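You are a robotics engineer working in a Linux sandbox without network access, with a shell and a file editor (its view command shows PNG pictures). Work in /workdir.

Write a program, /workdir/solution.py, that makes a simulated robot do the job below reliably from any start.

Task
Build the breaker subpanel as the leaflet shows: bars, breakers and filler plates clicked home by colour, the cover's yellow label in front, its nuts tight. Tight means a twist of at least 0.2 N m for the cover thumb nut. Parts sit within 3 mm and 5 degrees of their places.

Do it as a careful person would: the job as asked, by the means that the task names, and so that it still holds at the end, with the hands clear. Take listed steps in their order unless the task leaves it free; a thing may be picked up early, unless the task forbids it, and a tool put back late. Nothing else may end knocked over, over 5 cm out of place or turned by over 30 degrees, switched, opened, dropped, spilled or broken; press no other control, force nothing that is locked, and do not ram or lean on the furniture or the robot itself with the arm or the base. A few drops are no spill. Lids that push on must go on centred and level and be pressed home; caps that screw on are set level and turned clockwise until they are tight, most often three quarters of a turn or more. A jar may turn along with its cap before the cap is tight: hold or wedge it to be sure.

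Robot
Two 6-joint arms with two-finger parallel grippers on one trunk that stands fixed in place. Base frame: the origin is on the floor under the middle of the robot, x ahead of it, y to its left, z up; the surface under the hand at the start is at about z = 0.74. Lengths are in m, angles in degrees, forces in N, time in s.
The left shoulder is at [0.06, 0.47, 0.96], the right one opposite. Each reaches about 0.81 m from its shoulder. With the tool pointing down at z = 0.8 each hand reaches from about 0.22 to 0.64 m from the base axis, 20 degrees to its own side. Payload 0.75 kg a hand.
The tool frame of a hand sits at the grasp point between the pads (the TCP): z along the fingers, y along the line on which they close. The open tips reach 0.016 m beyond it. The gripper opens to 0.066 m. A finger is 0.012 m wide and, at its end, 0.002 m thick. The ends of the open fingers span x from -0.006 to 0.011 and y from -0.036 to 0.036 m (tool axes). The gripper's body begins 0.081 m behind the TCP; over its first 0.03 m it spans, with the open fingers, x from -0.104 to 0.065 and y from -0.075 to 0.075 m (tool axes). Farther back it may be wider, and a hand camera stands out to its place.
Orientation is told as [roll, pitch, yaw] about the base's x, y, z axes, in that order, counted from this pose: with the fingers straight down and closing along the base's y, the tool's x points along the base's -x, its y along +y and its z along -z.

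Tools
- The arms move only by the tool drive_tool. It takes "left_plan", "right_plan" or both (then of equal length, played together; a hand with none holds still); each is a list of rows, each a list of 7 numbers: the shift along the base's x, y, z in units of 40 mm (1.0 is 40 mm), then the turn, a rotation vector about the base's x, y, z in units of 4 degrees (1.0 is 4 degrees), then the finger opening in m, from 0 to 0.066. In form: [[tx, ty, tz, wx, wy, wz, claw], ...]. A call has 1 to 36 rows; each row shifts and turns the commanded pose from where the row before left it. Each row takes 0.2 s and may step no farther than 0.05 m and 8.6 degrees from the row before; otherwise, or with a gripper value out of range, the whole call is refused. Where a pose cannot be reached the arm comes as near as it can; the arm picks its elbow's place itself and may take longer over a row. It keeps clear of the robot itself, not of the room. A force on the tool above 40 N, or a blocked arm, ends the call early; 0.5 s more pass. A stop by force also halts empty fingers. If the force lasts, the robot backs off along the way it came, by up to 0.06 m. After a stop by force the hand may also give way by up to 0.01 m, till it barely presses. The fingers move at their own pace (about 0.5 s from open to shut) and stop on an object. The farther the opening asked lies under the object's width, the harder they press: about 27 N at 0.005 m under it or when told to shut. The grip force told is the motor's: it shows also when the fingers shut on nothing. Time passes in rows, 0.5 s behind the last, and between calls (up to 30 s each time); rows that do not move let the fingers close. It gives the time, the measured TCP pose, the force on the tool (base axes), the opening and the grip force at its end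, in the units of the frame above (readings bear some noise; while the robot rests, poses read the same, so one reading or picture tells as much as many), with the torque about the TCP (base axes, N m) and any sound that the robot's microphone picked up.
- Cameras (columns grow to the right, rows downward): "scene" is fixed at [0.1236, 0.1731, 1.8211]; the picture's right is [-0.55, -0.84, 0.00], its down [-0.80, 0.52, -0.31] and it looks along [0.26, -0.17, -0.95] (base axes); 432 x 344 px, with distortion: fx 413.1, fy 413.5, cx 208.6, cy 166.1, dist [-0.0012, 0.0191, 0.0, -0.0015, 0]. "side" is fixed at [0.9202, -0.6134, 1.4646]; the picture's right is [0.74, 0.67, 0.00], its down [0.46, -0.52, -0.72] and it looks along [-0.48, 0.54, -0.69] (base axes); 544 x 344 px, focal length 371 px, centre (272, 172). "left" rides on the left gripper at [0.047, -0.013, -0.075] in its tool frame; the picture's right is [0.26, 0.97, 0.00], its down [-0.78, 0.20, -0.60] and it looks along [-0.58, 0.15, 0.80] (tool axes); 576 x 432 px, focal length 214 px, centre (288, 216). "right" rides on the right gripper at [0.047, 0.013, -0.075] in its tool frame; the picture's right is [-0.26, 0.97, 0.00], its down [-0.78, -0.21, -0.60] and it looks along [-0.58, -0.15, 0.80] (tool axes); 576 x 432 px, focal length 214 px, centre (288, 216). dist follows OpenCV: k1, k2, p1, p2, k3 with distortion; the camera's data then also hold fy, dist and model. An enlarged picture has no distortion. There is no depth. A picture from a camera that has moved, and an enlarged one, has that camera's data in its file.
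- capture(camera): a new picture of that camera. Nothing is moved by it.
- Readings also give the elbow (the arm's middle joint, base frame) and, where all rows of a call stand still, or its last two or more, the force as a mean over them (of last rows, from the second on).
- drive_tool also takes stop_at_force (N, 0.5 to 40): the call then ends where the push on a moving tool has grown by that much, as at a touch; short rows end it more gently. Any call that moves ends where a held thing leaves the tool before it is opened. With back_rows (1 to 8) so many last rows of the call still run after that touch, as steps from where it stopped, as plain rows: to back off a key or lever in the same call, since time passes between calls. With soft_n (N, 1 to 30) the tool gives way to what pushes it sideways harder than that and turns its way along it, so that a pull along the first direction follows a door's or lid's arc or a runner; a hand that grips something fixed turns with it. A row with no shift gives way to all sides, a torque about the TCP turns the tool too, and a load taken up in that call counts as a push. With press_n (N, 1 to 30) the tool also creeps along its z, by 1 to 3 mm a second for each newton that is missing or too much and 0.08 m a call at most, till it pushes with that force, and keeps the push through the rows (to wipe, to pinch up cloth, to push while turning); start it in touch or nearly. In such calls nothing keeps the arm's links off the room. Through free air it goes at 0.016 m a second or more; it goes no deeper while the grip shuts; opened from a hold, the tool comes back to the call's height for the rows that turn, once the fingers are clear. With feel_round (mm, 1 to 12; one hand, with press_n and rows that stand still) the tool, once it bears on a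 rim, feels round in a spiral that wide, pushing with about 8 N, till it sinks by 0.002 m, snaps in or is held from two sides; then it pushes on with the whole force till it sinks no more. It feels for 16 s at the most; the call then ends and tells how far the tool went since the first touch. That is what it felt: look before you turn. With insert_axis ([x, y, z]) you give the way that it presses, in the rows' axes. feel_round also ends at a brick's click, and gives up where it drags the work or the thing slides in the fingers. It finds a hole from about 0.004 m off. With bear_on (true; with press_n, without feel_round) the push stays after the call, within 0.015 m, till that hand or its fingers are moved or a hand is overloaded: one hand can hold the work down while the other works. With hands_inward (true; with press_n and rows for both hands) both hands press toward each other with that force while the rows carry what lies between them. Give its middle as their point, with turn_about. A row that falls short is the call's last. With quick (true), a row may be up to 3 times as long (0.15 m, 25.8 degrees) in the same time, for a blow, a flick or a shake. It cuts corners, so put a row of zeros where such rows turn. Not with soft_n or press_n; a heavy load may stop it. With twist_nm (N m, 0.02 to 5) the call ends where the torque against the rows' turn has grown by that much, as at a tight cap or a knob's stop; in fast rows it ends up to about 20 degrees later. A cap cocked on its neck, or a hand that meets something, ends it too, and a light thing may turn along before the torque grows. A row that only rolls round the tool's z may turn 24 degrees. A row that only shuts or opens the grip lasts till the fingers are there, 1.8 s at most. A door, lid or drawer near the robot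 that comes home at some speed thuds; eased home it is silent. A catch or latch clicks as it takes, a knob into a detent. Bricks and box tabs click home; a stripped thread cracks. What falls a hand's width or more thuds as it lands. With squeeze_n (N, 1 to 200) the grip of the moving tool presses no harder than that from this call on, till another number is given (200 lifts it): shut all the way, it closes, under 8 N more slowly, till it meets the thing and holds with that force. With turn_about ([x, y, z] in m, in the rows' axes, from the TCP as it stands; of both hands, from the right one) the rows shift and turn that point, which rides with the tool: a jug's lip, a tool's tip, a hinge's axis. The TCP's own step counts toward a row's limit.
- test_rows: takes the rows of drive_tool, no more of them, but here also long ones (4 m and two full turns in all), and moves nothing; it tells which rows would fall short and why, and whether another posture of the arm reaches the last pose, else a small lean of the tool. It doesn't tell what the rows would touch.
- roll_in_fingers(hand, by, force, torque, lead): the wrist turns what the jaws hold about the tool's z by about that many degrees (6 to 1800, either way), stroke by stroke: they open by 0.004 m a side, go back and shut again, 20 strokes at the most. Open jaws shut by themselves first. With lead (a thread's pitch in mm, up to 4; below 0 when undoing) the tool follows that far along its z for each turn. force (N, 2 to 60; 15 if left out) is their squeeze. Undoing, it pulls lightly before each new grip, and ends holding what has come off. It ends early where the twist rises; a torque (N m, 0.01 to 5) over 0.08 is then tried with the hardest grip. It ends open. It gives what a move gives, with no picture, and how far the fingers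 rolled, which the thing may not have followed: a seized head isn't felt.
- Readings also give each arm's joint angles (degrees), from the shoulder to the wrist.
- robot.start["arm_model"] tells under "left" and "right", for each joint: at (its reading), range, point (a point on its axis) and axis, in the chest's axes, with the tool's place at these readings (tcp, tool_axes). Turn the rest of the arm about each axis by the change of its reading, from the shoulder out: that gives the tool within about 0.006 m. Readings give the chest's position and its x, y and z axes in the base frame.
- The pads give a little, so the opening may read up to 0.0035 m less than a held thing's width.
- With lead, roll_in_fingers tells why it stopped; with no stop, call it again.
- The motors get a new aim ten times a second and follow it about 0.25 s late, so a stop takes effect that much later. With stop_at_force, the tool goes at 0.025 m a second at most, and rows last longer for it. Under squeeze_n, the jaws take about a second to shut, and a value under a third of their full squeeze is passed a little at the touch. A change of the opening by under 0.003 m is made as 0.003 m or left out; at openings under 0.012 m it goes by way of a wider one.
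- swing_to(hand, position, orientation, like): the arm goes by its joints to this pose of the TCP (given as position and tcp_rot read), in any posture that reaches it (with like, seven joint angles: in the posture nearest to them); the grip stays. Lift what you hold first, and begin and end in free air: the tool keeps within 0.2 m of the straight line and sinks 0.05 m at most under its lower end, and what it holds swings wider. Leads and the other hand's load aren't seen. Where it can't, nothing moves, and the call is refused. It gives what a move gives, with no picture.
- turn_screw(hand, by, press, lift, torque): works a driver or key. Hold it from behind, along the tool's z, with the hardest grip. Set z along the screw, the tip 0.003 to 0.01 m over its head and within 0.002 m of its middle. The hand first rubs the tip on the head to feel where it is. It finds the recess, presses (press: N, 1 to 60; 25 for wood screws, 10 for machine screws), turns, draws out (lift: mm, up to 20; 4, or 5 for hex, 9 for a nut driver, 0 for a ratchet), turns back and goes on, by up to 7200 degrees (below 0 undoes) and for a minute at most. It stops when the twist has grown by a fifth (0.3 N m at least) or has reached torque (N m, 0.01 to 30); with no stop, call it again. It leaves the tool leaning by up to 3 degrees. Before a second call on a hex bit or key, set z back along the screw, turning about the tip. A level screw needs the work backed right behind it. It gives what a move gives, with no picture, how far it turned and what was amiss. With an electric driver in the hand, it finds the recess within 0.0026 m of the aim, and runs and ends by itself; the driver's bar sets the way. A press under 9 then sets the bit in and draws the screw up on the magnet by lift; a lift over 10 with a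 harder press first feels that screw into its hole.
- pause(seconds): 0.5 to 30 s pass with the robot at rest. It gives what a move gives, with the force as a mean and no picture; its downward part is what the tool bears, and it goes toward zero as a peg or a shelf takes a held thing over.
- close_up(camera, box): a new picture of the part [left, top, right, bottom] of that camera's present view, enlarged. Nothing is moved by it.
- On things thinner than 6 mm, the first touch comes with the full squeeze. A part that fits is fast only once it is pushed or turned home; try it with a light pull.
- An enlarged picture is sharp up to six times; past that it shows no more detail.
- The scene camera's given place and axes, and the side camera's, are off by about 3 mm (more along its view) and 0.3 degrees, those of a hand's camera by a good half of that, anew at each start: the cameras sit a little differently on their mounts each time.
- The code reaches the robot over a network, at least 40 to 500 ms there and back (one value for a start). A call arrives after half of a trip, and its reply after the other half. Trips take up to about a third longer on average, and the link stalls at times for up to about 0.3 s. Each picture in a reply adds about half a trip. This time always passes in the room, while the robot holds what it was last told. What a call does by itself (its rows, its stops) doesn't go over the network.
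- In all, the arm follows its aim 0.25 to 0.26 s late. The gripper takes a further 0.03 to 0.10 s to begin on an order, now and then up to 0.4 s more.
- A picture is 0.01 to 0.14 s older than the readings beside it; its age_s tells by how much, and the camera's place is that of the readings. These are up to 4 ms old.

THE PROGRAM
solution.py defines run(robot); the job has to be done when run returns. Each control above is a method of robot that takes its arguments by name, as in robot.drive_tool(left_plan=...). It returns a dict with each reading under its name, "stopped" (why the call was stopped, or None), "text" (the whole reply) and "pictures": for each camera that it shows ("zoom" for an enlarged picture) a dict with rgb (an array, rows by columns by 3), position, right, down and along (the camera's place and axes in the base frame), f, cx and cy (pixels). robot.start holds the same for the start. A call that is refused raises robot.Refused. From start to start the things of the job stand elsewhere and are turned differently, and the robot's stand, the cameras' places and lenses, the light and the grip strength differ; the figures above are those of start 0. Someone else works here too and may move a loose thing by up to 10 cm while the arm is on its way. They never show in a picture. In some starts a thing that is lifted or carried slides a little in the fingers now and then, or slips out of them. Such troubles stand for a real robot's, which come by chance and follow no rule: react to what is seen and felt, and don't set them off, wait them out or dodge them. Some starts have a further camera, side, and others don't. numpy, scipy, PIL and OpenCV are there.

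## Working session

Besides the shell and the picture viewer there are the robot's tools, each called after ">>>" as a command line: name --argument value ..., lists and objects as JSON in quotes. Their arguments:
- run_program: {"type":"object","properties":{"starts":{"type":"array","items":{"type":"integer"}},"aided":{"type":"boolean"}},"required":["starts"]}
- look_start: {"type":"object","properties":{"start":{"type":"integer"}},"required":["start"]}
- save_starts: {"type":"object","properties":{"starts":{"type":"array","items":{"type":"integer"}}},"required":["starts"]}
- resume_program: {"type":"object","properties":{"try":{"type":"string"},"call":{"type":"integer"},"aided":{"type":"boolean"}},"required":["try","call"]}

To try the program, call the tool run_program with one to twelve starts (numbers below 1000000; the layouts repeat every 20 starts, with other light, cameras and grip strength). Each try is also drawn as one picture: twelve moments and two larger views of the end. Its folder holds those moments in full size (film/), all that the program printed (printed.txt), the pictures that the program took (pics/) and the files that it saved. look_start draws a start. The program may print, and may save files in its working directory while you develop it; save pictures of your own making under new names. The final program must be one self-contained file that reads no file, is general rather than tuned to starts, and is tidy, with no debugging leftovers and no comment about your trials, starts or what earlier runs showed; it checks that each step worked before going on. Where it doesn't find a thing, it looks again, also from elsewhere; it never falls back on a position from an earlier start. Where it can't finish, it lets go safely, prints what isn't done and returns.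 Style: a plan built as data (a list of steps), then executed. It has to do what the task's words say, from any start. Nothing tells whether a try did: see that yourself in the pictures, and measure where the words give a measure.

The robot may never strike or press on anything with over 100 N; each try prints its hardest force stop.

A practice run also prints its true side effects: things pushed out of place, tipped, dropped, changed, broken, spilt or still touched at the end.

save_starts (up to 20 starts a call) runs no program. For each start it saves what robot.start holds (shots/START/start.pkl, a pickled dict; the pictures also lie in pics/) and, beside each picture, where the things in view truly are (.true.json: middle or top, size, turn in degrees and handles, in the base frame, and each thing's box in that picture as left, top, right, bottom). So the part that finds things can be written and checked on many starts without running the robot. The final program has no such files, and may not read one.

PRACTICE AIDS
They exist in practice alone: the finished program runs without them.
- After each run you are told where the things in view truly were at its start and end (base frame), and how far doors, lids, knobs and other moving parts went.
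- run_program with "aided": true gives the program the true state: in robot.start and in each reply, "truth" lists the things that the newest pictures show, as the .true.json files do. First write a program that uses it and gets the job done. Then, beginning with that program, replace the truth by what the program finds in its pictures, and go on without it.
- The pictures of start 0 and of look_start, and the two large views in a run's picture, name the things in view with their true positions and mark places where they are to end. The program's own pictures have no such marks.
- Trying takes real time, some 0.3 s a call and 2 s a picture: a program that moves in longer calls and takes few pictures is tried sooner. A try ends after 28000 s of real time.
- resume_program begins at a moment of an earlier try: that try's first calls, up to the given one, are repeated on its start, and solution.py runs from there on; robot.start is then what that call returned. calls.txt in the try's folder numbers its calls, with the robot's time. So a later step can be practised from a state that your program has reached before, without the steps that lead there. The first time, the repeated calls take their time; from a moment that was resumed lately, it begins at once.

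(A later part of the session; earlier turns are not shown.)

>>> run_program --starts '[3,1,5,0]' --aided true

```text
start 3: the program ran to its end; ended at 2629 s after 1223 calls; force stops 0; side effects: sp filler1 on the floor; sp filler0 is still touched; picture: runs/022_start3/film.png
truly, at the start (base frame, m): panel cover middle [0.535, -0.315, 0.773], turned -90.0 degrees; twenty amp breaker middle [0.498, 0.25, 0.786], turned -90.0 degrees; twenty amp breaker middle [0.61, 0.31, 0.786], turned -90.0 degrees; thirty amp breaker middle [0.386, 0.37, 0.786], turned -90.0 degrees; fifteen amp breaker middle [0.61, 0.19, 0.786], turned -90.0 degrees; fifteen amp breaker middle [0.61, 0.37, 0.786], turned -90.0 degrees; twenty amp breaker middle [0.386, 0.31, 0.786], turned -90.0 degrees; fifteen amp breaker middle [0.498, 0.31, 0.786], turned -90.0 degrees; thirty amp breaker middle [0.61, 0.25, 0.786], turned -90.0 degrees; twenty amp breaker middle [0.498, 0.37, 0.786], turned -90.0 degrees; fifteen amp breaker middle [0.498, 0.19, 0.786], turned -90.0 degrees; main breaker middle [0.386, 0.232, 0.786], turned -90.0 degrees; neutral bar middle [0.37, 0.105, 0.76], turned 0.0 degrees; ground bar middle [0.37, -0.04, 0.76], turned 0.0 degrees; cover thumb nut middle [0.367, -0.155, 0.759], turned -90.0 degrees; cover thumb nut middle [0.367, -0.213, 0.759], turned -90.0 degrees
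truly, at the end (base frame, m): panel cover middle [0.553, 0.007, 0.815], turned -92.0 degrees; twenty amp breaker middle [0.597, 0.006, 0.799], turned -90.0 degrees; twenty amp breaker middle [0.512, 0.061, 0.799], turned -92.0 degrees; thirty amp breaker middle [0.511, 0.009, 0.799], turned 89.0 degrees; fifteen amp breaker middle [0.512, 0.035, 0.799], turned -92.0 degrees; fifteen amp breaker middle [0.513, 0.087, 0.799], turned -92.0 degrees; twenty amp breaker middle [0.597, 0.032, 0.799], turned 90.0 degrees; fifteen amp breaker middle [0.509, -0.044, 0.799], turned 87.0 degrees; thirty amp breaker middle [0.596, -0.021, 0.799], turned -92.0 degrees; twenty amp breaker middle [0.51, -0.018, 0.799], turned 89.0 degrees; fifteen amp breaker middle [0.595, -0.047, 0.799], turned -92.0 degrees; main breaker middle [0.599, 0.071, 0.799], turned -91.0 degrees; neutral bar middle [0.558, 0.128, 0.786], turned 88.0 degrees; ground bar middle [0.412, -0.087, 0.76], turned -1.0 degrees; cover thumb nut middle [0.46, -0.124, 0.815], turned -103.0 degrees; cover thumb nut middle [0.469, 0.144, 0.815], turned 22.0 degrees
green bar: it is not where it was; looking again
green bar: no way to it; looking again
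green bar: no way to it; looking again
green bar: no way to it; looking again
green bar: no way to it; looking again
green bar: no way to it; looking again
green bar: no way to it; looking again
Not done ('bar', 'green')
orange filler: it does not go in; looking again
orange filler: it does not go in; looking again
orange filler: not found; looking again
orange filler: not found; looking again
orange filler: not found; looking again
orange filler: not found; looking again
orange filler: not found; looking again
Not done ('filler', 'orange')
orange filler: not found; looking again
orange filler: not found; looking again
orange filler: not found; looking again
orange filler: not found; looking again
orange filler: not found; looking again
orange filler: not found; looking again
orange filler: not found; looking again
Not done ('filler', 'orange')

start 1: the program ran to its end; ended at 2335 s after 1251 calls; force stops 0; side effects: sp neutral on the floor; sp filler1 on the floor; picture: runs/022_start1/film.png
truly, at the start (base frame, m): panel cover middle [0.585, -0.315, 0.773], turned -90.0 degrees; twenty amp breaker middle [0.548, 0.25, 0.786], turned -90.0 degrees; twenty amp breaker middle [0.66, 0.31, 0.786], turned -90.0 degrees; thirty amp breaker middle [0.436, 0.37, 0.786], turned -90.0 degrees; fifteen amp breaker middle [0.66, 0.19, 0.786], turned -90.0 degrees; fifteen amp breaker middle [0.66, 0.37, 0.786], turned -90.0 degrees; twenty amp breaker middle [0.429, 0.308, 0.764], turned 19.0 degrees; fifteen amp breaker middle [0.548, 0.31, 0.786], turned -90.0 degrees; thirty amp breaker middle [0.66, 0.25, 0.786], turned -90.0 degrees; twenty amp breaker middle [0.548, 0.37, 0.786], turned -90.0 degrees; fifteen amp breaker middle [0.548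, 0.19, 0.786], turned -90.0 degrees; main breaker middle [0.436, 0.232, 0.786], turned -90.0 degrees; neutral bar middle [0.437, 0.1, 0.758], turned 27.0 degrees; ground bar middle [0.42, -0.04, 0.76], turned 0.0 degrees; cover thumb nut middle [0.417, -0.155, 0.759], turned -90.0 degrees; cover thumb nut middle [0.417, -0.213, 0.759], turned -90.0 degrees
truly, at the end (base frame, m): panel cover middle [0.591, -0.001, 0.815], turned -91.0 degrees; twenty amp breaker middle [0.636, 0.025, 0.799], turned -91.0 degrees; twenty amp breaker middle [0.55, 0.053, 0.799], turned -91.0 degrees; thirty amp breaker middle [0.635, -0.027, 0.799], turned -92.0 degrees; fifteen amp breaker middle [0.55, 0.027, 0.799], turned -90.0 degrees; fifteen amp breaker middle [0.551, 0.08, 0.799], turned -91.0 degrees; twenty amp breaker middle [0.549, -0.025, 0.799], turned -91.0 degrees; fifteen amp breaker middle [0.548, -0.051, 0.799], turned 89.0 degrees; thirty amp breaker middle [0.549, 0.001, 0.799], turned 90.0 degrees; twenty amp breaker middle [0.635, -0.001, 0.799], turned -92.0 degrees; fifteen amp breaker middle [0.634, -0.053, 0.799], turned -92.0 degrees; main breaker middle [0.637, 0.065, 0.799], turned -90.0 degrees; neutral bar middle [0.208, 0.658, 0.008], turned -32.0 degrees; ground bar middle [0.589, -0.121, 0.786], turned -92.0 degrees; cover thumb nut middle [0.506, 0.136, 0.816], turned -47.0 degrees; cover thumb nut middle [0.678, -0.136, 0.815], turned 61.0 degrees
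white bar: it does not go in; looking again
white bar: no way to it; looking again
white bar: no way to it; looking again
white bar: no way to it; looking again
white bar: no way to it; looking again
white bar: no way to it; looking again
Not done ('bar', 'white')
green breaker: it has slipped out; looking again
silver nut: the fingers do not get to it; looking again
silver nut: it is not where it was; looking again
silver nut: it is not where it was; looking again
silver nut: it is not where it was; looking again
silver nut: it is not where it was; looking again
silver nut: it is not where it was; looking again
silver nut: it is not where it was; looking again
Not done ('nut', 'silver')
orange filler: it does not go in; looking again
orange filler: not found; looking again
orange filler: not found; looking again
orange filler: not found; looking again
orange filler: not found; looking again
orange filler: not found; looking again
orange filler: not found; looking again
orange filler: not found; looking again
Not done ('filler', 'orange')

start 5: the program ran to its end; ended at 3127 s after 1394 calls; force stops 0; side effects: sp neutral on the floor; picture: runs/022_start5/film.png
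truly, at the start (base frame, m): panel cover middle [0.535, -0.365, 0.773], turned -90.0 degrees; twenty amp breaker middle [0.498, 0.2, 0.786], turned -90.0 degrees; twenty amp breaker middle [0.61, 0.26, 0.786], turned -90.0 degrees; thirty amp breaker middle [0.368, 0.329, 0.764], turned 78.0 degrees; fifteen amp breaker middle [0.61, 0.14, 0.786], turned -90.0 degrees; fifteen amp breaker middle [0.61, 0.32, 0.786], turned -90.0 degrees; twenty amp breaker middle [0.386, 0.26, 0.786], turned -90.0 degrees; fifteen amp breaker middle [0.498, 0.26, 0.786], turned -90.0 degrees; thirty amp breaker middle [0.61, 0.2, 0.786], turned -90.0 degrees; twenty amp breaker middle [0.498, 0.32, 0.786], turned -90.0 degrees; fifteen amp breaker middle [0.498, 0.14, 0.786], turned -90.0 degrees; main breaker middle [0.37, 0.191, 0.778], turned 38.0 degrees; neutral bar middle [0.354, 0.054, 0.758], turned 145.0 degrees; ground bar middle [0.385, -0.081, 0.758], turned 29.0 degrees; cover thumb nut middle [0.367, -0.205, 0.759], turned -90.0 degrees; cover thumb nut middle [0.367, -0.263, 0.759], turned -90.0 degrees
truly, at the end (base frame, m): panel cover middle [0.54, -0.046, 0.815], turned -90.0 degrees; twenty amp breaker middle [0.584, -0.019, 0.799], turned -90.0 degrees; twenty amp breaker middle [0.498, -0.072, 0.799], turned 90.0 degrees; thirty amp breaker middle [0.498, -0.046, 0.799], turned 90.0 degrees; fifteen amp breaker middle [0.498, 0.033, 0.799], turned -89.0 degrees; fifteen amp breaker middle [0.498, -0.098, 0.799], turned 89.0 degrees; twenty amp breaker middle [0.584, -0.046, 0.799], turned 90.0 degrees; fifteen amp breaker middle [0.498, -0.02, 0.799], turned -89.0 degrees; thirty amp breaker middle [0.584, -0.072, 0.799], turned 88.0 degrees; twenty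 amp breaker middle [0.498, 0.007, 0.799], turned -89.0 degrees; fifteen amp breaker middle [0.584, -0.098, 0.799], turned 89.0 degrees; main breaker middle [0.584, 0.02, 0.799], turned 91.0 degrees; neutral bar middle [0.186, 0.657, 0.006], turned -69.0 degrees; ground bar middle [0.541, -0.167, 0.786], turned 90.0 degrees; cover thumb nut middle [0.451, 0.088, 0.815], turned 19.0 degrees; cover thumb nut middle [0.63, -0.179, 0.815], turned -21.0 degrees
white bar: it does not go in; looking again
white bar: no way to it; looking again
white bar: no way to it; looking again
white bar: no way to it; looking again
white bar: no way to it; looking again
white bar: no way to it; looking again
Not done ('bar', 'white')
green bar: it does not stand as it was put; looking again
green bar: it does not stand as it was put; looking again
yellow main: it has slipped out; looking again
red breaker: it has slipped out; looking again
green breaker: it has slipped out; looking again
blue breaker: it has slipped out; looking again
silver nut: the fingers do not get to it; looking again
silver nut: it is not where it was; looking again

start 0: the program ran to its end; ended at 2252 s after 990 calls; force stops 0; side effects: none; picture: runs/022_start0/film.png
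truly, at the start (base frame, m): panel cover middle [0.485, -0.315, 0.773], turned -90.0 degrees; twenty amp breaker middle [0.448, 0.25, 0.786], turned -90.0 degrees; twenty amp breaker middle [0.56, 0.31, 0.786], turned -90.0 degrees; thirty amp breaker middle [0.336, 0.37, 0.786], turned -90.0 degrees; fifteen amp breaker middle [0.56, 0.19, 0.786], turned -90.0 degrees; fifteen amp breaker middle [0.56, 0.37, 0.786], turned -90.0 degrees; twenty amp breaker middle [0.345, 0.318, 0.764], turned 35.0 degrees; fifteen amp breaker middle [0.448, 0.31, 0.786], turned -90.0 degrees; thirty amp breaker middle [0.56, 0.25, 0.786], turned -90.0 degrees; twenty amp breaker middle [0.448, 0.37, 0.786], turned -90.0 degrees; fifteen amp breaker middle [0.448, 0.19, 0.786], turned -90.0 degrees; main breaker middle [0.328, 0.214, 0.778], turned 38.0 degrees; neutral bar middle [0.32, 0.105, 0.76], turned 0.0 degrees; ground bar middle [0.326, -0.021, 0.758], turned 27.0 degrees; cover thumb nut middle [0.317, -0.155, 0.759], turned -90.0 degrees; cover thumb nut middle [0.317, -0.213, 0.759], turned -90.0 degrees
truly, at the end (base frame, m): panel cover middle [0.487, 0.007, 0.815], turned -89.0 degrees; twenty amp breaker middle [0.444, 0.059, 0.799], turned -89.0 degrees; twenty amp breaker middle [0.53, 0.034, 0.799], turned -88.0 degrees; thirty amp breaker middle [0.531, -0.018, 0.799], turned 91.0 degrees; fifteen amp breaker middle [0.444, 0.033, 0.799], turned -90.0 degrees; fifteen amp breaker middle [0.444, 0.086, 0.799], turned -89.0 degrees; twenty amp breaker middle [0.445, -0.019, 0.799], turned -90.0 degrees; fifteen amp breaker middle [0.445, -0.045, 0.799], turned 91.0 degrees; thirty amp breaker middle [0.445, 0.007, 0.799], turned -89.0 degrees; twenty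 amp breaker middle [0.531, 0.008, 0.799], turned 92.0 degrees; fifteen amp breaker middle [0.531, -0.044, 0.799], turned 91.0 degrees; main breaker middle [0.53, 0.074, 0.799], turned 90.0 degrees; neutral bar middle [0.486, 0.129, 0.786], turned 91.0 degrees; ground bar middle [0.312, 0.019, 0.758], turned 8.0 degrees; cover thumb nut middle [0.397, 0.14, 0.815], turned -63.0 degrees; cover thumb nut middle [0.578, -0.125, 0.816], turned 96.0 degrees
green bar: it does not stand as it was put; looking again
green bar: it does not stand as it was put; looking again
green bar: it does not stand as it was put; looking again
green bar: it does not stand as it was put; looking again
green bar: it does not stand as it was put; looking again
green bar: it does not stand as it was put; looking again
green bar: it does not stand as it was put; looking again
Not done ('bar', 'green')
red breaker: the fingers do not get to it; looking again
orange filler: it is not where it was; looking again
```

```bash
cd /workdir; cat src/c_vision.py src/d_chain.py src/e_models.py
```

```text
# ---------------------------------------------------------------- fitting models to pictures

class View:
    """A picture with its camera: `frame` has the picture's right, down and along as its axes."""

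    def __init__(self, picture, correction=np.eye(4)):
        self.rgb = np.asarray(picture["rgb"])
        self.image = cv2.GaussianBlur(self.rgb.astype(np.float32), (0, 0), 0.7)
        u, _, vt = np.linalg.svd(np.stack([picture["right"], picture["down"], picture["along"]], 1))
        self.told = pose(picture["position"], u @ vt)
        self.frame = correction @ self.told
        self.f, self.centre = picture["f"], np.array([picture["cx"], picture["cy"]])
        self.size = np.array(self.rgb.shape[1::-1])

    @property
    def eye(self):
        return self.frame[:3, 3]

    def project(self, points):
        p = apply(inv(self.frame), points)
        return self.centre + self.f * p[..., :2] / np.maximum(p[..., 2:], 1e-3)

    def depth(self, points):
        return (points - self.eye) @ self.frame[:3, 2]

    def rays(self, pixels):
        flat = (pixels - self.centre) / self.f
        return np.concatenate([flat, np.ones_like(flat[..., :1])], -1) @ self.frame[:3, :3].T

    def on_level(self, pixels, z):
        rays = self.rays(np.asarray(pixels, float))
        return self.eye + rays * (z - self.eye[2]) / rays[..., 2:]

    def shows(self, pixels, margin=0):
        return ((pixels > margin) & (pixels < self.size - margin)).all(-1)

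    def colours(self, pixels):
        at = (np.atleast_2d(pixels) - 0.5).astype(np.float32)
        at = at.reshape(len(at), -1, 2)
        seen = cv2.remap(self.image, at[..., 0], at[..., 1], cv2.INTER_LINEAR, borderMode=cv2.BORDER_REPLICATE)
        return seen.reshape(*np.shape(pixels)[:-1], 3)


def expected_colours(view, pixels, solids):
    """What the models should look like at these pixels, and how deep they lie there."""
    depth, colour, normal = cast(view.eye, view.rays(pixels), solids)
    colour = colour * (0.6 + 0.4 * np.clip(normal[:, 2:], 0, 1) ** 2)
    colour[~np.isfinite(depth)] = WOOD
    return depth, colour


class Outline:
    """Points along those edges of a body that a view should show, each with the colour step across it."""

    def __init__(self, view, solids, T, others=(), spacing=6.0):
        self.view = view
        eye = apply(inv(T), view.eye)
        ends, source = [], []
        for s, solid in enumerate(solids):
            front = solid.planes[:, :3] @ eye > solid.planes[:, 3]
            a, b, smooth = front[solid.edges[:, 2]], front[solid.edges[:, 3]], solid.edges[:, 4] > 0
            pairs = solid.edges[np.where(smooth, a ^ b, a | b) & solid.trusted, :2]
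            ends.append(solid.corners[pairs])
            source.append(np.insert(pairs, 0, s, axis=1))
        ends, source = np.vstack(ends), np.vstack(source)
        nearest = np.maximum(view.depth(apply(T, ends)).min(1), 0.06)
        length = np.linalg.norm(ends[:, 1] - ends[:, 0], axis=1) * view.f / nearest
        counts = np.where(length > 2, np.maximum(length // spacing, 1), 0).astype(int)
        edge = np.repeat(np.arange(len(ends)), counts)
        share = (np.arange(len(edge)) - np.repeat(np.cumsum(counts) - counts, counts) + 0.5) / counts[edge]
        way = ends[edge, 1] - ends[edge, 0]
        local = ends[edge, 0] + way * share[:, None]
        points = apply(T, local)
        pixels, depth = view.project(points), view.depth(points)
        tangent = view.project(apply(T, local + unit(way) * 1e-4)) - pixels
        keep = view.shows(pixels, 3) & (depth > 0.02) & (np.linalg.norm(tangent, axis=1) * depth / view.f > 2e-5)
        pixels, depth, tangent = pixels[keep], depth[keep], unit(tangent[keep])
        normal = tangent @ [[0, 1], [-1, 0]]
        probes = pixels + np.array([-0.8, -0.02, 0.02, 0.8])[:, None, None] * normal
        deep, colour = expected_colours(view, probes.reshape(-1, 2), placed(solids, T) + list(others))
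        deep, colour = deep.reshape(4, -1), colour.reshape(4, -1, 3)
        step = colour[3] - colour[0]
        contrast = np.linalg.norm(step, axis=1) / (np.linalg.norm(colour[0] + colour[3], axis=1) / 2 + 40)
        good = (deep[1:3].min(0) > depth - 0.3 * MM) & (deep[[0, 3]].min(0) > depth - 8 * MM) & (contrast > 0.12)
        good &= np.abs(colour[1] - colour[2]).sum(1) > 1
        self.local, self.source, self.share = local[keep][good], source[edge][keep][good], share[keep][good]
        self.pixels, self.normal, self.tangent = pixels[good], normal[good], tangent[good]
        self.step, self.contrast = unit(step[good]), np.minimum(contrast[good], 0.7)

    def __len__(self):
        return len(self.pixels)

    def search(self, reach):
        """Looks across each point, up to `reach` pixels either way, for colour steps of the expected kind."""
        self.reach = reach = int(np.ceil(reach)) + 1
        offsets = np.arange(-reach - 1, reach + 2)
        line = self.pixels[:, None] + offsets[:, None] * self.normal[:, None]
        profile = sum(self.view.colours(line + k * self.tangent[:, None]) for k in (-1.5, 0, 1.5)) / 3
        rise = profile[:, 2:] - profile[:, :-2]
        along = np.einsum("nsc,nc->ns", rise, self.step)
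        likeness = np.clip(along / (np.linalg.norm(rise, axis=2) + 1e-6), 0, 1) ** 2
        level = np.linalg.norm(profile[:, 1:-1], axis=2) + 40
        self.score = np.tanh(np.maximum(along / level - 0.015, 0) / (0.35 * self.contrast[:, None])) * likeness
        self.score *= self.view.shows(line[:, 1:-1], 1)
        a, b, c = along[:, :-2], along[:, 1:-1], along[:, 2:]
        strength = np.where((b > a) & (b >= c), self.score[:, 1:-1], 0)
        where = offsets[2:-2] + np.clip(0.5 * (a - c) / np.minimum(a - 2 * b + c, -1e-6), -0.5, 0.5)
        best = np.argsort(-strength, 1)[:, :4]
        self.found, self.strength = np.take_along_axis(where, best, 1), np.take_along_axis(strength, best, 1)

    def across(self, points):
        return ((self.view.project(points) - self.pixels) * self.normal).sum(-1)

    def support(self, poses, blur):
        """How well the found steps bear out each of these poses of the body."""
        score = cv2.GaussianBlur(self.score.astype(np.float32), (2 * int(2 * blur) + 1, 1), blur)
        points = np.einsum("kij,nj->kni", poses[:, :3, :3], self.local) + poses[:, None, :3, 3]
        index = np.rint(self.across(points)).astype(int) + self.reach
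        inside = (index >= 0) & (index < score.shape[1])
        return (score[np.arange(len(self)), np.where(inside, index, 0)] * inside) @ self.contrast

    def match(self, points, width):
        """For each point: how far its likeliest step lies off (pixels), and the weight that this deserves."""
        off = self.found - self.across(points)[:, None]
        belief = self.strength * np.exp(-0.5 * (off / width) ** 2)
        total = belief.sum(1)
        return (belief * off).sum(1) / (total + 1e-9), total / (total + 0.25) * self.contrast / 0.7

    def slopes(self, points, about):
        """How each point moves across its edge with a twist of the body about a point."""
        view = self.view
        p = apply(inv(view.frame), points)
        grad = np.column_stack([self.normal, -(self.normal * p[:, :2]).sum(1) / p[:, 2]]) * view.f / p[:, 2:]
        grad = grad @ view.frame[:3, :3].T
        return np.hstack([grad, np.cross(points - about, grad)])


class Fit:
    """The outcome of a fit: the pose, the share of the outline that was found, and the pose's covariance."""

    def __init__(self, T, share=0.0, count=0, covariance=np.eye(6), about=np.zeros(3)):
        self.T, self.share, self.count, self.covariance, self.about = T, share, count, covariance, about

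    def doubt(self, point):
        """The standard deviation of where this point of the body lies."""
        J = np.hstack([np.eye(3), -np.cross(np.eye(3), point - self.about)])
        return np.sqrt(np.linalg.eigvalsh(J @ self.covariance @ J.T).max())


def freedom(shift, degrees, axes=np.eye(3)):
    """Twists (as columns) by which a pose may be off: shifts in mm along, and turns about, the given axes."""
    spread = np.concatenate([np.broadcast_to(shift, 3) * MM, np.radians(np.broadcast_to(degrees, 3))])
    return np.kron(np.eye(2), axes[:3, :3]) * np.maximum(spread, 1e-7)


def fit(views, solids, T, free, others=(), about=None, spacing=6.0, draws=1500):
    """Fits the pose T of a body to the views. `free` tells how far it may be off (one standard deviation)."""
    about = T[:3, 3] if about is None else about
    state, covariance = np.zeros(6), np.eye(6)
    rng = np.random.default_rng(0)
    result = Fit(T)
    for stage in range(3):
        now = nudged(T, free @ state, about)
        outlines = [o for o in (Outline(v, solids, now, others, spacing) for v in views) if len(o)]
        if sum(map(len, outlines)) < 10:
            return result
        widths = (1.6, 1.2, 0.9, 0.7, 0.7)
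        if stage == 0:
            spread = max(np.percentile(np.linalg.norm(o.slopes(apply(now, o.local), about) @ free, axis=1), 90)
                         for o in outlines)
            for o in outlines:
                o.search(np.clip(2.5 * spread, 5, 60))
            scale = 1.0
            while scale * spread > 2.0:
                trials = state + scale * np.vstack([np.zeros(6), rng.normal(size=(draws, 6))])
                twists = trials @ free.T
                R = Rotation.from_rotvec(twists[:, 3:]).as_matrix()
                poses = np.tile(np.eye(4), (len(trials), 1, 1))
                poses[:, :3, :3] = R @ T[:3, :3]
                poses[:, :3, 3] = R @ (T[:3, 3] - about) + about + twists[:, :3]
                blur = max(1.0, 0.2 * scale * spread)
                merit = sum(o.support(poses, blur) for o in outlines) * np.exp(-0.004 * (trials ** 2).sum(1))
                state, scale = trials[merit.argmax()], scale * 0.4
            widths = (3.0, 2.4, 1.8, 1.4, 1.0)
        else:
            for o in outlines:
                o.search(6 if stage == 1 else 3)
            widths = (2.4,) * (stage == 1) * 2 + widths
        for width in widths:
            now = nudged(T, free @ state, about)
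            H, g, found = np.eye(6), -state, 0.0
            for o in outlines:
                points = apply(now, o.local)
                off, weight = o.match(points, width)
                J = o.slopes(points, about) @ free
                found += weight.sum()
                weight = weight / (4 * width ** 2)
                H, g = H + J.T @ (J * weight[:, None]), g + J.T @ (weight * off)
            covariance = np.linalg.inv(H)
            state = state + covariance @ g
        whole = sum(o.contrast.sum() / 0.7 for o in outlines)
        result = Fit(nudged(T, free @ state, about), found / (0.8 * whole), found, free @ covariance @ free.T, about)
    return result


# ---------------------------------------------------------------- the arms' kinematics

DOWN = np.diag([-1.0, 1.0, -1.0])
HAND_AXES = np.array([[0.0, 0, 1], [0, 1, 0], [-1, 0, 0]])


def spin(axis, angle):
    c, s = np.cos(angle), np.sin(angle)
    i, j = (axis + 1) % 3, (axis + 2) % 3
    R = np.eye(3)
    R[i, i], R[i, j], R[j, i], R[j, j] = c, -s, s, c
    return R


class Chain:
    """Waist, shoulder, elbow, forearm roll, wrist pitch and tool roll, in radians and alike for both arms."""

    def __init__(self, start, side):
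        model = start["arm_model"][side]
        points = np.array(model["point"])
        mirror = np.sign(model["axis"][0][2])
        self.signs = np.array([mirror, 1, 1, mirror, 1, mirror])
        self.shoulder = points[1] + np.array(start["chest position"])
        upper = points[3] - points[1]
        self.upper, self.fore = np.linalg.norm(upper), np.linalg.norm(points[5] - points[3])
        self.hand = np.linalg.norm(np.array(model["tcp"]) - points[5])
        self.kink = np.arctan2(np.hypot(*upper[:2]), upper[2]) - np.radians(model["at"][1])
        self.limits = np.sort(np.radians(np.delete(model["range"], 2, 0)) * self.signs[:, None])

    def angles(self, told):
        return np.radians(np.delete(told, 2)) * self.signs

    def links(self, q):
        """The tool's pose, and each joint's axis with a point on it."""
        waist = spin(2, q[0])
        elbow = self.shoulder + waist @ spin(1, q[1] + self.kink) @ Z * self.upper
        fore = waist @ spin(1, q[1] + q[2] - np.pi / 2)
        wrist = elbow + fore[:, 0] * self.fore
        hand = fore @ spin(0, q[3]) @ spin(1, q[4])
        tool = pose(wrist + hand[:, 0] * self.hand, hand @ spin(0, q[5]) @ HAND_AXES)
        axes = np.array([Z, waist[:, 1], waist[:, 1], fore[:, 0], hand[:, 1], hand[:, 0]])
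        return tool, axes, np.array([self.shoulder, self.shoulder, elbow, wrist, wrist, wrist])

    def forward(self, q):
        return self.links(q)[0]

    def jacobian(self, q, point=None):
        tool, axes, points = self.links(q)
        return np.hstack([np.cross(axes, (tool[:3, 3] if point is None else point) - points), axes]).T

    def stretch(self, T):
        return np.linalg.norm(T[:3, 3] - T[:3, 2] * self.hand - self.shoulder)

    def inverse(self, T):
        """The joint angles for a tool pose, with the elbow up and the wrist bent down. Too far: the arm is straight."""
        w = T[:3, 3] - T[:3, 2] * self.hand - self.shoulder
        a, b, c = self.upper, self.fore, np.linalg.norm(w)
        bend = np.arccos(np.clip((c * c - a * a - b * b) / (2 * a * b), -1, 1))
        lean = np.arctan2(np.hypot(w[0], w[1]), w[2]) - np.arctan2(b * np.sin(bend), a + b * np.cos(bend))
        waist = np.arctan2(w[1], w[0])
        M = (spin(2, waist) @ spin(1, lean + bend - np.pi / 2)).T @ T[:3, :3] @ HAND_AXES.T
        return np.array([waist, lean - self.kink, bend + self.kink, np.arctan2(M[1, 0], -M[2, 0]),
                         np.arccos(np.clip(M[0, 0], -1, 1)), np.arctan2(M[0, 1], M[0, 2])])


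# ---------------------------------------------------------------- the kit (mm; the origin is on the board, under the box's middle)

WOOD, BOARD, PINE = (175, 150, 100), (105, 95, 70), (160, 120, 70)
STEEL, SILVER, BRASS, COPPER = (145, 160, 180), (200, 200, 200), (175, 145, 60), (185, 105, 55)
BLACK, SLATE = (50, 50, 54), (62, 64, 70)
COLOURS = {"white": (205, 215, 220), "green": (55, 145, 80), "red": (205, 55, 55), "blue": (60, 100, 190),
           "yellow": (225, 200, 50), "orange": (215, 105, 35), "steel": STEEL, "silver": (190, 205, 225)}
BOTH = (-1, 1)
PITCH, ROW, PAN, RIM, SHEET = 26.22, 43.0, 11.0, 53.0, 2.0
HOLDER, HOLDER_FLOOR, STUD, STUD_TOP, RIB = 121.0, 25.0, (89.0, 134.0), 69.4, 125.0


def roofed(xs, ys, zs, rise, inset, colour):
    (x0, x1), (y0, y1) = sorted(xs), sorted(ys)
    rings = [[(x0 + i, y0 + i, z), (x1 - i, y0 + i, z), (x1 - i, y1 - i, z), (x0 + i, y1 - i, z)]
             for i, z in ((0, zs[1]), (inset, zs[1] + rise))]
    return [block(xs, ys, zs, colour), Solid(*rings, colour, trusted=False)]


def box_model():
    solids = [block((-102, 102), (-147, 147), (0, 4), (70, 82, 95), trusted=False),
              block((-91, 91), (-96.5, 96.5), (4, PAN), SLATE),
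              *roofed((-5.3, 5.3), (-96.5, 96.5), (PAN, 19), 3, 3.5, SLATE)]
    for s in BOTH:
        tint, y = COLOURS["white" if s > 0 else "green"], s * HOLDER
        solids += [block((s * 105, s * 102), (-150, 150), (0, RIM), STEEL),
                   block((-105, 105), (s * 150, s * 147), (0, RIM), STEEL),
                   block(around(s * ROW, 14), (-88, 88), (PAN, PAN + 0.3), COPPER),
                   block((-62, 62), around(y, 21.8), (4, HOLDER_FLOOR), tint),
                   *roofed((s * 80.9, s * 91), (-96.5, 96.5), (PAN, 16.8), 2.5, 3.5, SLATE)]
        solids += [block(around(s * ROW, 28), around(k * PITCH, 2), (PAN, 20), (130, 70, 40)) for k in range(-3, 4)]
        for t in BOTH:
            solids += [block((s * 76, s * 104), (t * 121, t * 149), (RIM - 3, RIM), STEEL),
                       disc((s * STUD[0], t * STUD[1]), 2.2, (RIM, STUD_TOP), SILVER, sides=8),
                       block((-50, 50), (y + t * 6.6, y + t * 10.9), (HOLDER_FLOOR, 28.3), tint),
                       block((t * 55.6, t * 62), around(y, 21.8), (HOLDER_FLOOR, 28.3), tint)]
    return solids


def breaker_model(colour):
    poles = (-0.5, 0.5) if colour == "yellow" else (0,)
    more = PITCH * (len(poles) - 1)
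    width, digits = around(0, 24.6 + more), 100 if more else 235
    return [block((-36.8, 36.8), width, (0, 39.7), BLACK), block((-21.7, 21.7), width, (39.7, 57.6), BLACK),
            block((-3.9, 3.9), around(0, 11.9 + more), (57.6, 68.2), COLOURS[colour]),
            block((-20.15, 20.15), around(0, 21.4 + more), (57.6, 57.85), COLOURS[colour]),
            *[block(around(s * 12.5, 9), around(0, 14), (57.85, 57.9), np.add(COLOURS[colour], digits) / 2, trusted=False)
              for s in BOTH],
            block((-25.3, 25.3), around(0, 24.9 + more), (15.6, 33.9), (255, 255, 255)),
            *[disc((s * 29.55, p * PITCH), 3.5, (39.7, 40), SILVER, sides=8) for s in BOTH for p in poles]]


def bar_model(colour):
    return [block((-55, 55), (-6, 6), (0, 14), BRASS if colour == "green" else (160, 160, 155)),
            block((-49.8, 49.8), (-6.25, 6.25), (10, 14.6), COLOURS[colour]),
            *[disc(((k - 3.5) * 12.58, 0), 3.3, (14.6, 16.5), (175, 175, 175), sides=8) for k in range(8)]]


def cover_model(colour):
    sheet, paint = (0, SHEET), (SHEET, SHEET + 0.1)
    solids = [block((-19.6, 19.6), (-92.6, 92.6), sheet, STEEL), block((-11, 11), (-75, 75), paint, (235, 235, 235)),
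              block((-97, -75), (-65, 65), paint, COLOURS["yellow"])]
    for s in BOTH:
        solids += [block((s * 66.5, s * 105), (-92.6, 92.6), sheet, STEEL),
                   block((-105, 105), (s * 92.6, s * 150), sheet, STEEL),
                   block((-39.5, 39.5), around(s * RIB, 11.7), (SHEET, 18.6), STEEL),
                   *[disc((t * STUD[0], s * STUD[1]), 4.1, paint, BLACK, sides=8) for t in BOTH]]
    return solids


def filler_model(colour):
    tint = COLOURS[colour]
    return [block((-22.5, 22.5), (-12.2, 12.2), (0, 5), tint), block((-28, 28), (-12.5, 12.5), (5, 7), tint),
            block((-15.7, 15.7), (-5.9, 5.9), (7, 27.5), tint)]


def nut_model(colour):
    return [disc((0, 0), 12.8, (0, 14), COLOURS[colour]), disc((0, 0), 3.2, (14, 14.1), BLACK, sides=8)]


MODELS = {"bar": bar_model, "breaker": breaker_model, "main": breaker_model, "cover": cover_model,
          "nut": nut_model, "filler": filler_model}
BOARD_SPAN, BOARD_THICK, BATTEN = np.array([(-210, 120), (-485, 405)]), 12.0, 12.0
BOX = box_model()
BENCH = [block(*BOARD_SPAN, (-BOARD_THICK, 0), BOARD, trusted=False),
         block((-260, 600), (-800, 800), (-40, -BOARD_THICK), WOOD, trusted=False)]


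class Part:
    """A part of the kit and where it was last seen. `home` tells that it has been fitted."""

    def __init__(self, kind, colour, T):
        self.kind, self.colour, self.T, self.home = kind, colour, T, False

    def __str__(self):
        return f"{self.colour} {self.kind}"

    @property
    def solids(self):
        return model(self.kind, self.colour)

    @property
    def corners(self):
        return np.vstack([solid.corners for solid in self.solids])

    @property
    def middle(self):
        return apply(self.T, (self.corners.min(0) + self.corners.max(0)) / 2)

    @property
    def upright(self):
        return self.T[2, 2] > 0.9


def solids_of(parts):
    return [pair for part in parts for pair in placed(part.solids, part.T)]


@cache
def model(kind, colour):
    return MODELS[kind](colour)


def rests(kind, colour):
    """The ways in which a part can lie on the board, each with the turn after which it looks the same again."""
    if kind == "cover":
        return [(pose(Z * BATTEN * MM), 360)]
    if kind == "nut":
        return [(np.eye(4), 10)]
    if kind == "filler":
        return [(np.eye(4), 180)]
    return [(np.eye(4), 180), (pose(Z * model(kind, colour)[0].corners[:, 1].max(), turn(X, 90)), 360)]


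def ground(place):
    """The height of what carries a loose part here: the board, or the table beside it."""
    on_board = ((place[:2] > BOARD_SPAN[:, 0] * MM) & (place[:2] < BOARD_SPAN[:, 1] * MM)).all()
    return 0.0 if on_board else -BOARD_THICK * MM


TIP = np.array([3.0, 0.0, 15.5]) * MM


def finger_model(width):
    sections = [(15.5, -2.5, 8.5, 0, 2.5), (-35, -16, 21, 2.5, 20), (-57, -21, 33, 3, 23), (-81, -15, 30, 3, 24)]
    rings = [[[(x, s * (width / 2 + y), z) for x, y in ((x0, y0), (x1, y0), (x1, y1), (x0, y1))]
              for z, x0, x1, y0, y1 in sections] for s in BOTH]
    return [Solid(a, b, BLACK, trusted=False) for finger in rings for a, b in zip(finger, finger[1:])]
```

```bash
cd /workdir; ls runs/022_start0; grep -v "pic \|look share\|short\|^press" runs/022_start0/log.txt | cut -c1-230 | head -150
```

```text
calls.txt
film
film.png
kept
log.txt
parts.pkl
pics
printed.txt
solution.py
stock: searched [('bar', 'white'), ('bar', 'green'), ('main', 'yellow')] 20 have 20 [('steel cover', np.True_, array([  -5.2, -319.3])), ('blue breaker', np.True_, array([ 70.2, 365.1])), ('red breaker', np.True_, array([-42.1, 24

HOP white bar U cost 9 left w 12.3 lean 0 0 [-170.2   99.7   -0.0] [  0.0 121.0  26.0] t 6.3
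sight white bar share 0.93 n 155 like 0.75 [0.5 0.2 0.6] [-0.0 -0.0 -0.0]
      TRUE neutral bar [-170.0  100.0    8.0] yaw 0.0 tilt 0 foot 0
land [-0.7 -0.6 -0.0]
gripped 10.9 expected 12.3
F0 [ 1.9 -2.7  8.1]
lifted [ 0.1  1.1 -0.8] [0.3 0.1 0.1] F [ 0.4  0.8 -5.0] w 10.9
in hand share 0.83 n 106 [1.4 2.1 0.3] [0.8 0.6 0.3] at [  1.4 121.5  51.3] [0.5 0.3 0.2] w 10.9
      TRUE neutral bar [  2.0 121.0  59.0] yaw 90.0 tilt 0 foot 51
land [0.1 0.2 0.4]
lowered [ 0.5 -0.4  1.4] [-0.1  0.0 -0.0]
   heard/stopped snap None []
sight white bar share 0.74 n 33 like 0.56 [-0.0 -0.2  0.2] [-0.1 -0.3  0.0]
      TRUE neutral bar [  0.0 121.0  34.0] yaw 90.0 tilt 0 foot 26
RESULT white bar True [ 0.0 -0.1  0.7] [-0.0 -0.2  0.0]

HOP green bar L cost 26 left w 16.3 lean 0 53 [-171.1  -22.6    6.0] [-175.0  -41.2    3.6] t 88.1
sight green bar share 0.52 n 68 like 0.83 [-0.4  0.9 -1.1] [-0.0  0.0  0.1]
      TRUE ground bar [-164.0  -26.0    6.0] yaw 24.0 tilt 90 foot 0
land [ 0.3 -0.9  2.3]
land [-0.3 -0.8  1.0]
gripped 15.1 expected 16.3
F0 [-6.9 10.4  1.9]
lifted [ 0.9  1.2 -2.5] [0.5 0.0 0.1] F [-0.2 -0.4 -6.3] w 15.1
in hand share 0.41 n 54 [-0.1 -0.3 -1.1] [-4.6 -0.2  0.0] at [-175.9  -39.0   19.0] [33.1 -0.3  0.1] w 15.1
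      TRUE ground bar [-177.0  -41.0   28.0] yaw 90.0 tilt 39 foot 18
set [ 0.4  1.1 -1.8]
sight green bar share 0.23 n 37 like 0.10 [ 2.7 -5.2 -0.0] [ 0.1  0.0 -0.4]
      TRUE ground bar [-176.0  -50.0    6.0] yaw 25.0 tilt 90 foot 0
PRINT green bar: it does not stand as it was put; looking again
stock: searched [('bar', 'green')] 1 have 20 [('green bar', np.False_, array([-175.3,  -50.5]))]

HOP green bar L cost 26 right w 16.3 lean 0 53 [-175.3  -42.3    6.0] [-175.0    1.2    3.6] t 12.7
sight green bar share 0.45 n 54 like 0.80 [-1.4  0.3 -0.7] [0.1 0.0 0.3]
      TRUE ground bar [-176.0  -50.0    6.0] yaw 25.0 tilt 90 foot 0
land [ 0.5  0.3 -0.4]
gripped 15.1 expected 16.3
F0 [0.1 0.3 5.6]
lifted [-0.4  0.4 -2.0] [-0.2  0.3  0.4] F [ 0.8  0.8 -5.5] w 15.1
in hand share 0.48 n 45 [-0.5  1.9  0.0] [ 2.9 -0.1  0.1] at [-176.2    1.4   20.6] [  -0.2  -53.6 -171.8] w 15.1
      TRUE ground bar [-176.0    5.0   28.0] yaw -90.0 tilt 38 foot 18
set [-0.4 -0.2 -0.9]
sight green bar share 0.24 n 39 like 0.09 [0.9 6.9 1.0] [-0.0  0.0 -0.9]
      TRUE ground bar [-175.0   12.0    6.0] yaw 25.0 tilt 90 foot 0
PRINT green bar: it does not stand as it was put; looking again
stock: searched [('bar', 'green')] 1 have 20 [('green bar', np.False_, array([-174.6,   12.0]))]

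HOP green bar L cost 25 right w 16.3 lean 0 53 [-174.6    3.8    6.0] [-175.0    1.2    3.6] t 192.5
sight green bar share 0.46 n 53 like 0.73 [-0.6  0.7 -0.3] [-0.0  0.1 -0.8]
      TRUE ground bar [-175.0   12.0    6.0] yaw 25.0 tilt 90 foot 0
land [-0.1 -0.3  1.1]
gripped 15.1 expected 16.3
F0 [ 0.8 -0.5  5.0]
lifted [ 0.8 -1.1 -2.5] [-0.6  0.1 -0.2] F [ 0.6  1.1 -5.0] w 15.1
in hand share 0.48 n 46 [0.5 1.7 0.1] [ 4.4 -0.4  0.4] at [-175.6    1.4   20.6] [   0.7  -50.8 -172.1] w 15.1
      TRUE ground bar [-176.0    4.0   28.0] yaw -90.0 tilt 37 foot 18
set [0.3 2.6 2.8]
sight green bar share 0.22 n 33 like 0.07 [0.9 6.9 0.5] [-0.0  0.0 -1.3]
      TRUE ground bar [-178.0   11.0    6.0] yaw 26.0 tilt 90 foot 0
PRINT green bar: it does not stand as it was put; looking again
stock: searched [('bar', 'green')] 1 have 20 [('green bar', np.False_, array([-177.9,   11.3]))]

HOP green bar L cost 25 right w 16.3 lean 0 53 [-178.1    3.0    6.0] [-175.0    1.2    3.6] t 239.8
sight green bar share 0.44 n 53 like 0.74 [-0.4  1.0 -0.0] [-0.0  0.1 -0.6]
      TRUE ground bar [-178.0   11.0    6.0] yaw 26.0 tilt 90 foot 0
land [-1.1  0.3  1.5]
land [-0.3  0.1  0.0]
gripped 15.1 expected 16.3
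F0 [2.5 6.0 8.6]
lifted [ 0.1 -1.0 -2.2] [-0.2  0.0  0.0] F [ 0.5  1.5 -5.3] w 15.1
in hand share 0.48 n 47 [-0.3  1.9 -0.1] [ 4.4 -0.1  0.5] at [-176.2    1.0   20.5] [  -0.2  -51.3 -171.9] w 15.1
      TRUE ground bar [-176.0    5.0   28.0] yaw -90.0 tilt 38 foot 18
set [-0.8  2.0  1.2]
sight green bar share 0.25 n 40 like 0.11 [0.1 8.7 1.3] [ 0.0  0.1 -4.9]
      TRUE ground bar [-175.0   14.0    6.0] yaw 25.0 tilt 90 foot 0
PRINT green bar: it does not stand as it was put; looking again
stock: searched [('bar', 'green')] 1 have 20 [('green bar', np.False_, array([-175.4,   13.7]))]

HOP green bar L cost 25 right w 16.3 lean 0 53 [-176.0    5.5    6.0] [-175.0    1.2    3.6] t 290.1
sight green bar share 0.45 n 53 like 0.74 [-0.4  0.9 -0.1] [-0.0  0.1 -0.8]
      TRUE ground bar [-175.0   14.0    6.0] yaw 25.0 tilt 90 foot 0
land [-1.4 -0.1  0.2]
gripped 15.1 expected 16.3
F0 [ 0.2 -0.4  6.1]
lifted [-0.2 -0.5 -2.4] [-0.4  0.4  0.0] F [ 0.0  1.4 -5.6] w 15.1
in hand share 0.48 n 44 [ 0.4  1.9 -0.0] [3.9 0.1 0.7] at [-175.2    1.0   19.5] [  -0.2  -51.9 -171.5] w 15.1
      TRUE ground bar [-175.0    5.0   27.0] yaw -90.0 tilt 38 foot 17
set [0.5 1.9 2.9]
sight green bar share 0.18 n 29 like -0.21 [4.0 4.6 0.3] [-0.0  0.0  0.6]
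      TRUE ground bar [-174.0   14.0   10.0] yaw 180.0 tilt 90 foot -1
PRINT green bar: it does not stand as it was put; looking again
stock: searched [('bar', 'green')] 1 have 20 [('green bar', np.False_, array([-173.4,   13.6]))]

HOP green bar L cost 25 right w 16.3 lean 0 53 [-173.9    5.4    6.0] [-175.0    1.2    3.6] t 338.5
sight green bar share 0.41 n 48 like 0.75 [-1.0  1.2  0.9] [-0.0  0.0 -0.7]
      TRUE ground bar [-174.0   14.0   10.0] yaw 180.0 tilt 90 foot -1
land [-1.7 -0.9 -0.9]
land [-0.6 -0.2  0.4]
gripped 15.1 expected 16.3
F0 [1.7 2.6 4.6]
lifted [-0.4  0.1 -1.7] [-0.2  0.3  0.3] F [ 1.5  1.5 -5.1] w 15.1
in hand share 0.51 n 46 [ 0.3  1.3 -0.4] [ 2.9 -0.5 -0.9] at [-175.1   -0.0   20.2] [ -0.2  53.4 170.9] w 15.1
      TRUE ground bar [-175.0    2.0   30.0] yaw -97.0 tilt 38 foot 16
set [-0.0 -1.0 -1.0]
sight green bar share 0.22 n 34 like 0.09 [3.4 4.8 0.5] [-0.0  0.1 -3.8]
      TRUE ground bar [-175.0   10.0    6.0] yaw 102.0 tilt 90 foot 0
PRINT green bar: it does not stand as it was put; looking again
stock: searched [('bar', 'green')] 1 have 20 [('green bar', np.False_, array([-175.2,    9.6]))]

HOP green bar L cost 25 right w 16.3 lean 0 53 [-175.6    1.4    6.0] [-175.0    1.2    3.6] t 388.7
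sight green bar share 0.46 n 54 like 0.74 [-0.6  1.3 -0.1] [-0.0  0.1 -0.9]
      TRUE ground bar [-175.0   10.0    6.0] yaw 102.0 tilt 90 foot 0
land [-0.4  0.9  1.3]
gripped 15.1 expected 16.3
F0 [-3.6 -8.0  5.3]
lifted [-0.1 -0.0 -1.9] [-0.3  0.4  0.0] F [ 1.7  3.5 -5.0] w 15.1
in hand share 0.50 n 50 [-0.1  1.5 -0.3] [ 3.4 -0.0  0.2] at [-175.1    1.1   21.4] [  -0.1  -52.5 -172.0] w 15.1
      TRUE ground bar [-175.0    5.0   29.0] yaw -90.0 tilt 37 foot 19
set [-1.0 -0.6 -1.2]
sight green bar share 0.26 n 41 like 0.08 [-0.2  7.4  0.9] [-0.0  0.0 -0.7]
      TRUE ground bar [-176.0   12.0    6.0] yaw 25.0 tilt 90 foot 0
PRINT green bar: it does not stand as it was put; looking again
stock: searched [('bar', 'green')] 1 have 20 [('green bar', np.False_, array([-175.8,   12.4]))]
PRINT Not done ('bar', 'green')

HOP yellow main L cost 21 left w 43.4 lean 40 50 [-160.1  174.9   25.4] [43.0 65.5 12.0] t 126.4
sight yellow main share 0.80 n 201 like 0.93 [-0.5  0.0 -1.2] [-0.2 -0.1 -0.0]
      TRUE main breaker [-162.0  209.0   26.0] yaw 36.0 tilt 90 foot 0
land [-1.6  1.5 -2.1]
land [-1.5  0.7 -2.0]
land [-1.1  0.9 -1.9]
gripped 43.7 expected 43.4
F0 [-5.3  3.4  7.2]
lifted [-1.6  0.9 -1.2] [ 0.1 -0.0 -0.3] F [-0.3 -0.3 -8.5] w 43.7
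in hand share 0.68 n 151 [-1.5  1.8 -0.9] [0.8 1.0 0.0] at [41.1 69.6 36.7] [  2.1  -2.4 179.9] w 43.7
      TRUE main breaker [42.0 68.0 71.0] yaw 90.0 tilt 1 foot 36
land [-0.1  1.0 -1.8]
land [-0.3  0.5 -0.7]
lowered [-0.2 -0.1  1.6] [0.0 0.1 0.1]
   heard/stopped snap None []
sight yellow main share 0.72 n 136 like 0.91 [-0.2  0.6  0.4] [ 0.1  1.0 -0.3]
      TRUE main breaker [43.0 65.0 47.0] yaw 89.0 tilt 0 foot 12
RESULT yellow main True [-0.4  0.9  0.5] [ 0.9  0.5 -0.7]

HOP red breaker U cost 16 left w 12 lean 35 35 [ 70.2 304.9   0.0] [43.0 26.2 12.0] t 490.4
sight red breaker share 0.67 n 112 like 0.89 [-0.3  0.4 -1.9] [-0.1  0.1  0.1]
      TRUE twenty amp breaker [ 70.0 305.0  34.0] yaw -90.0 tilt 0 foot 0
land [-0.0 -1.0  0.4]
```

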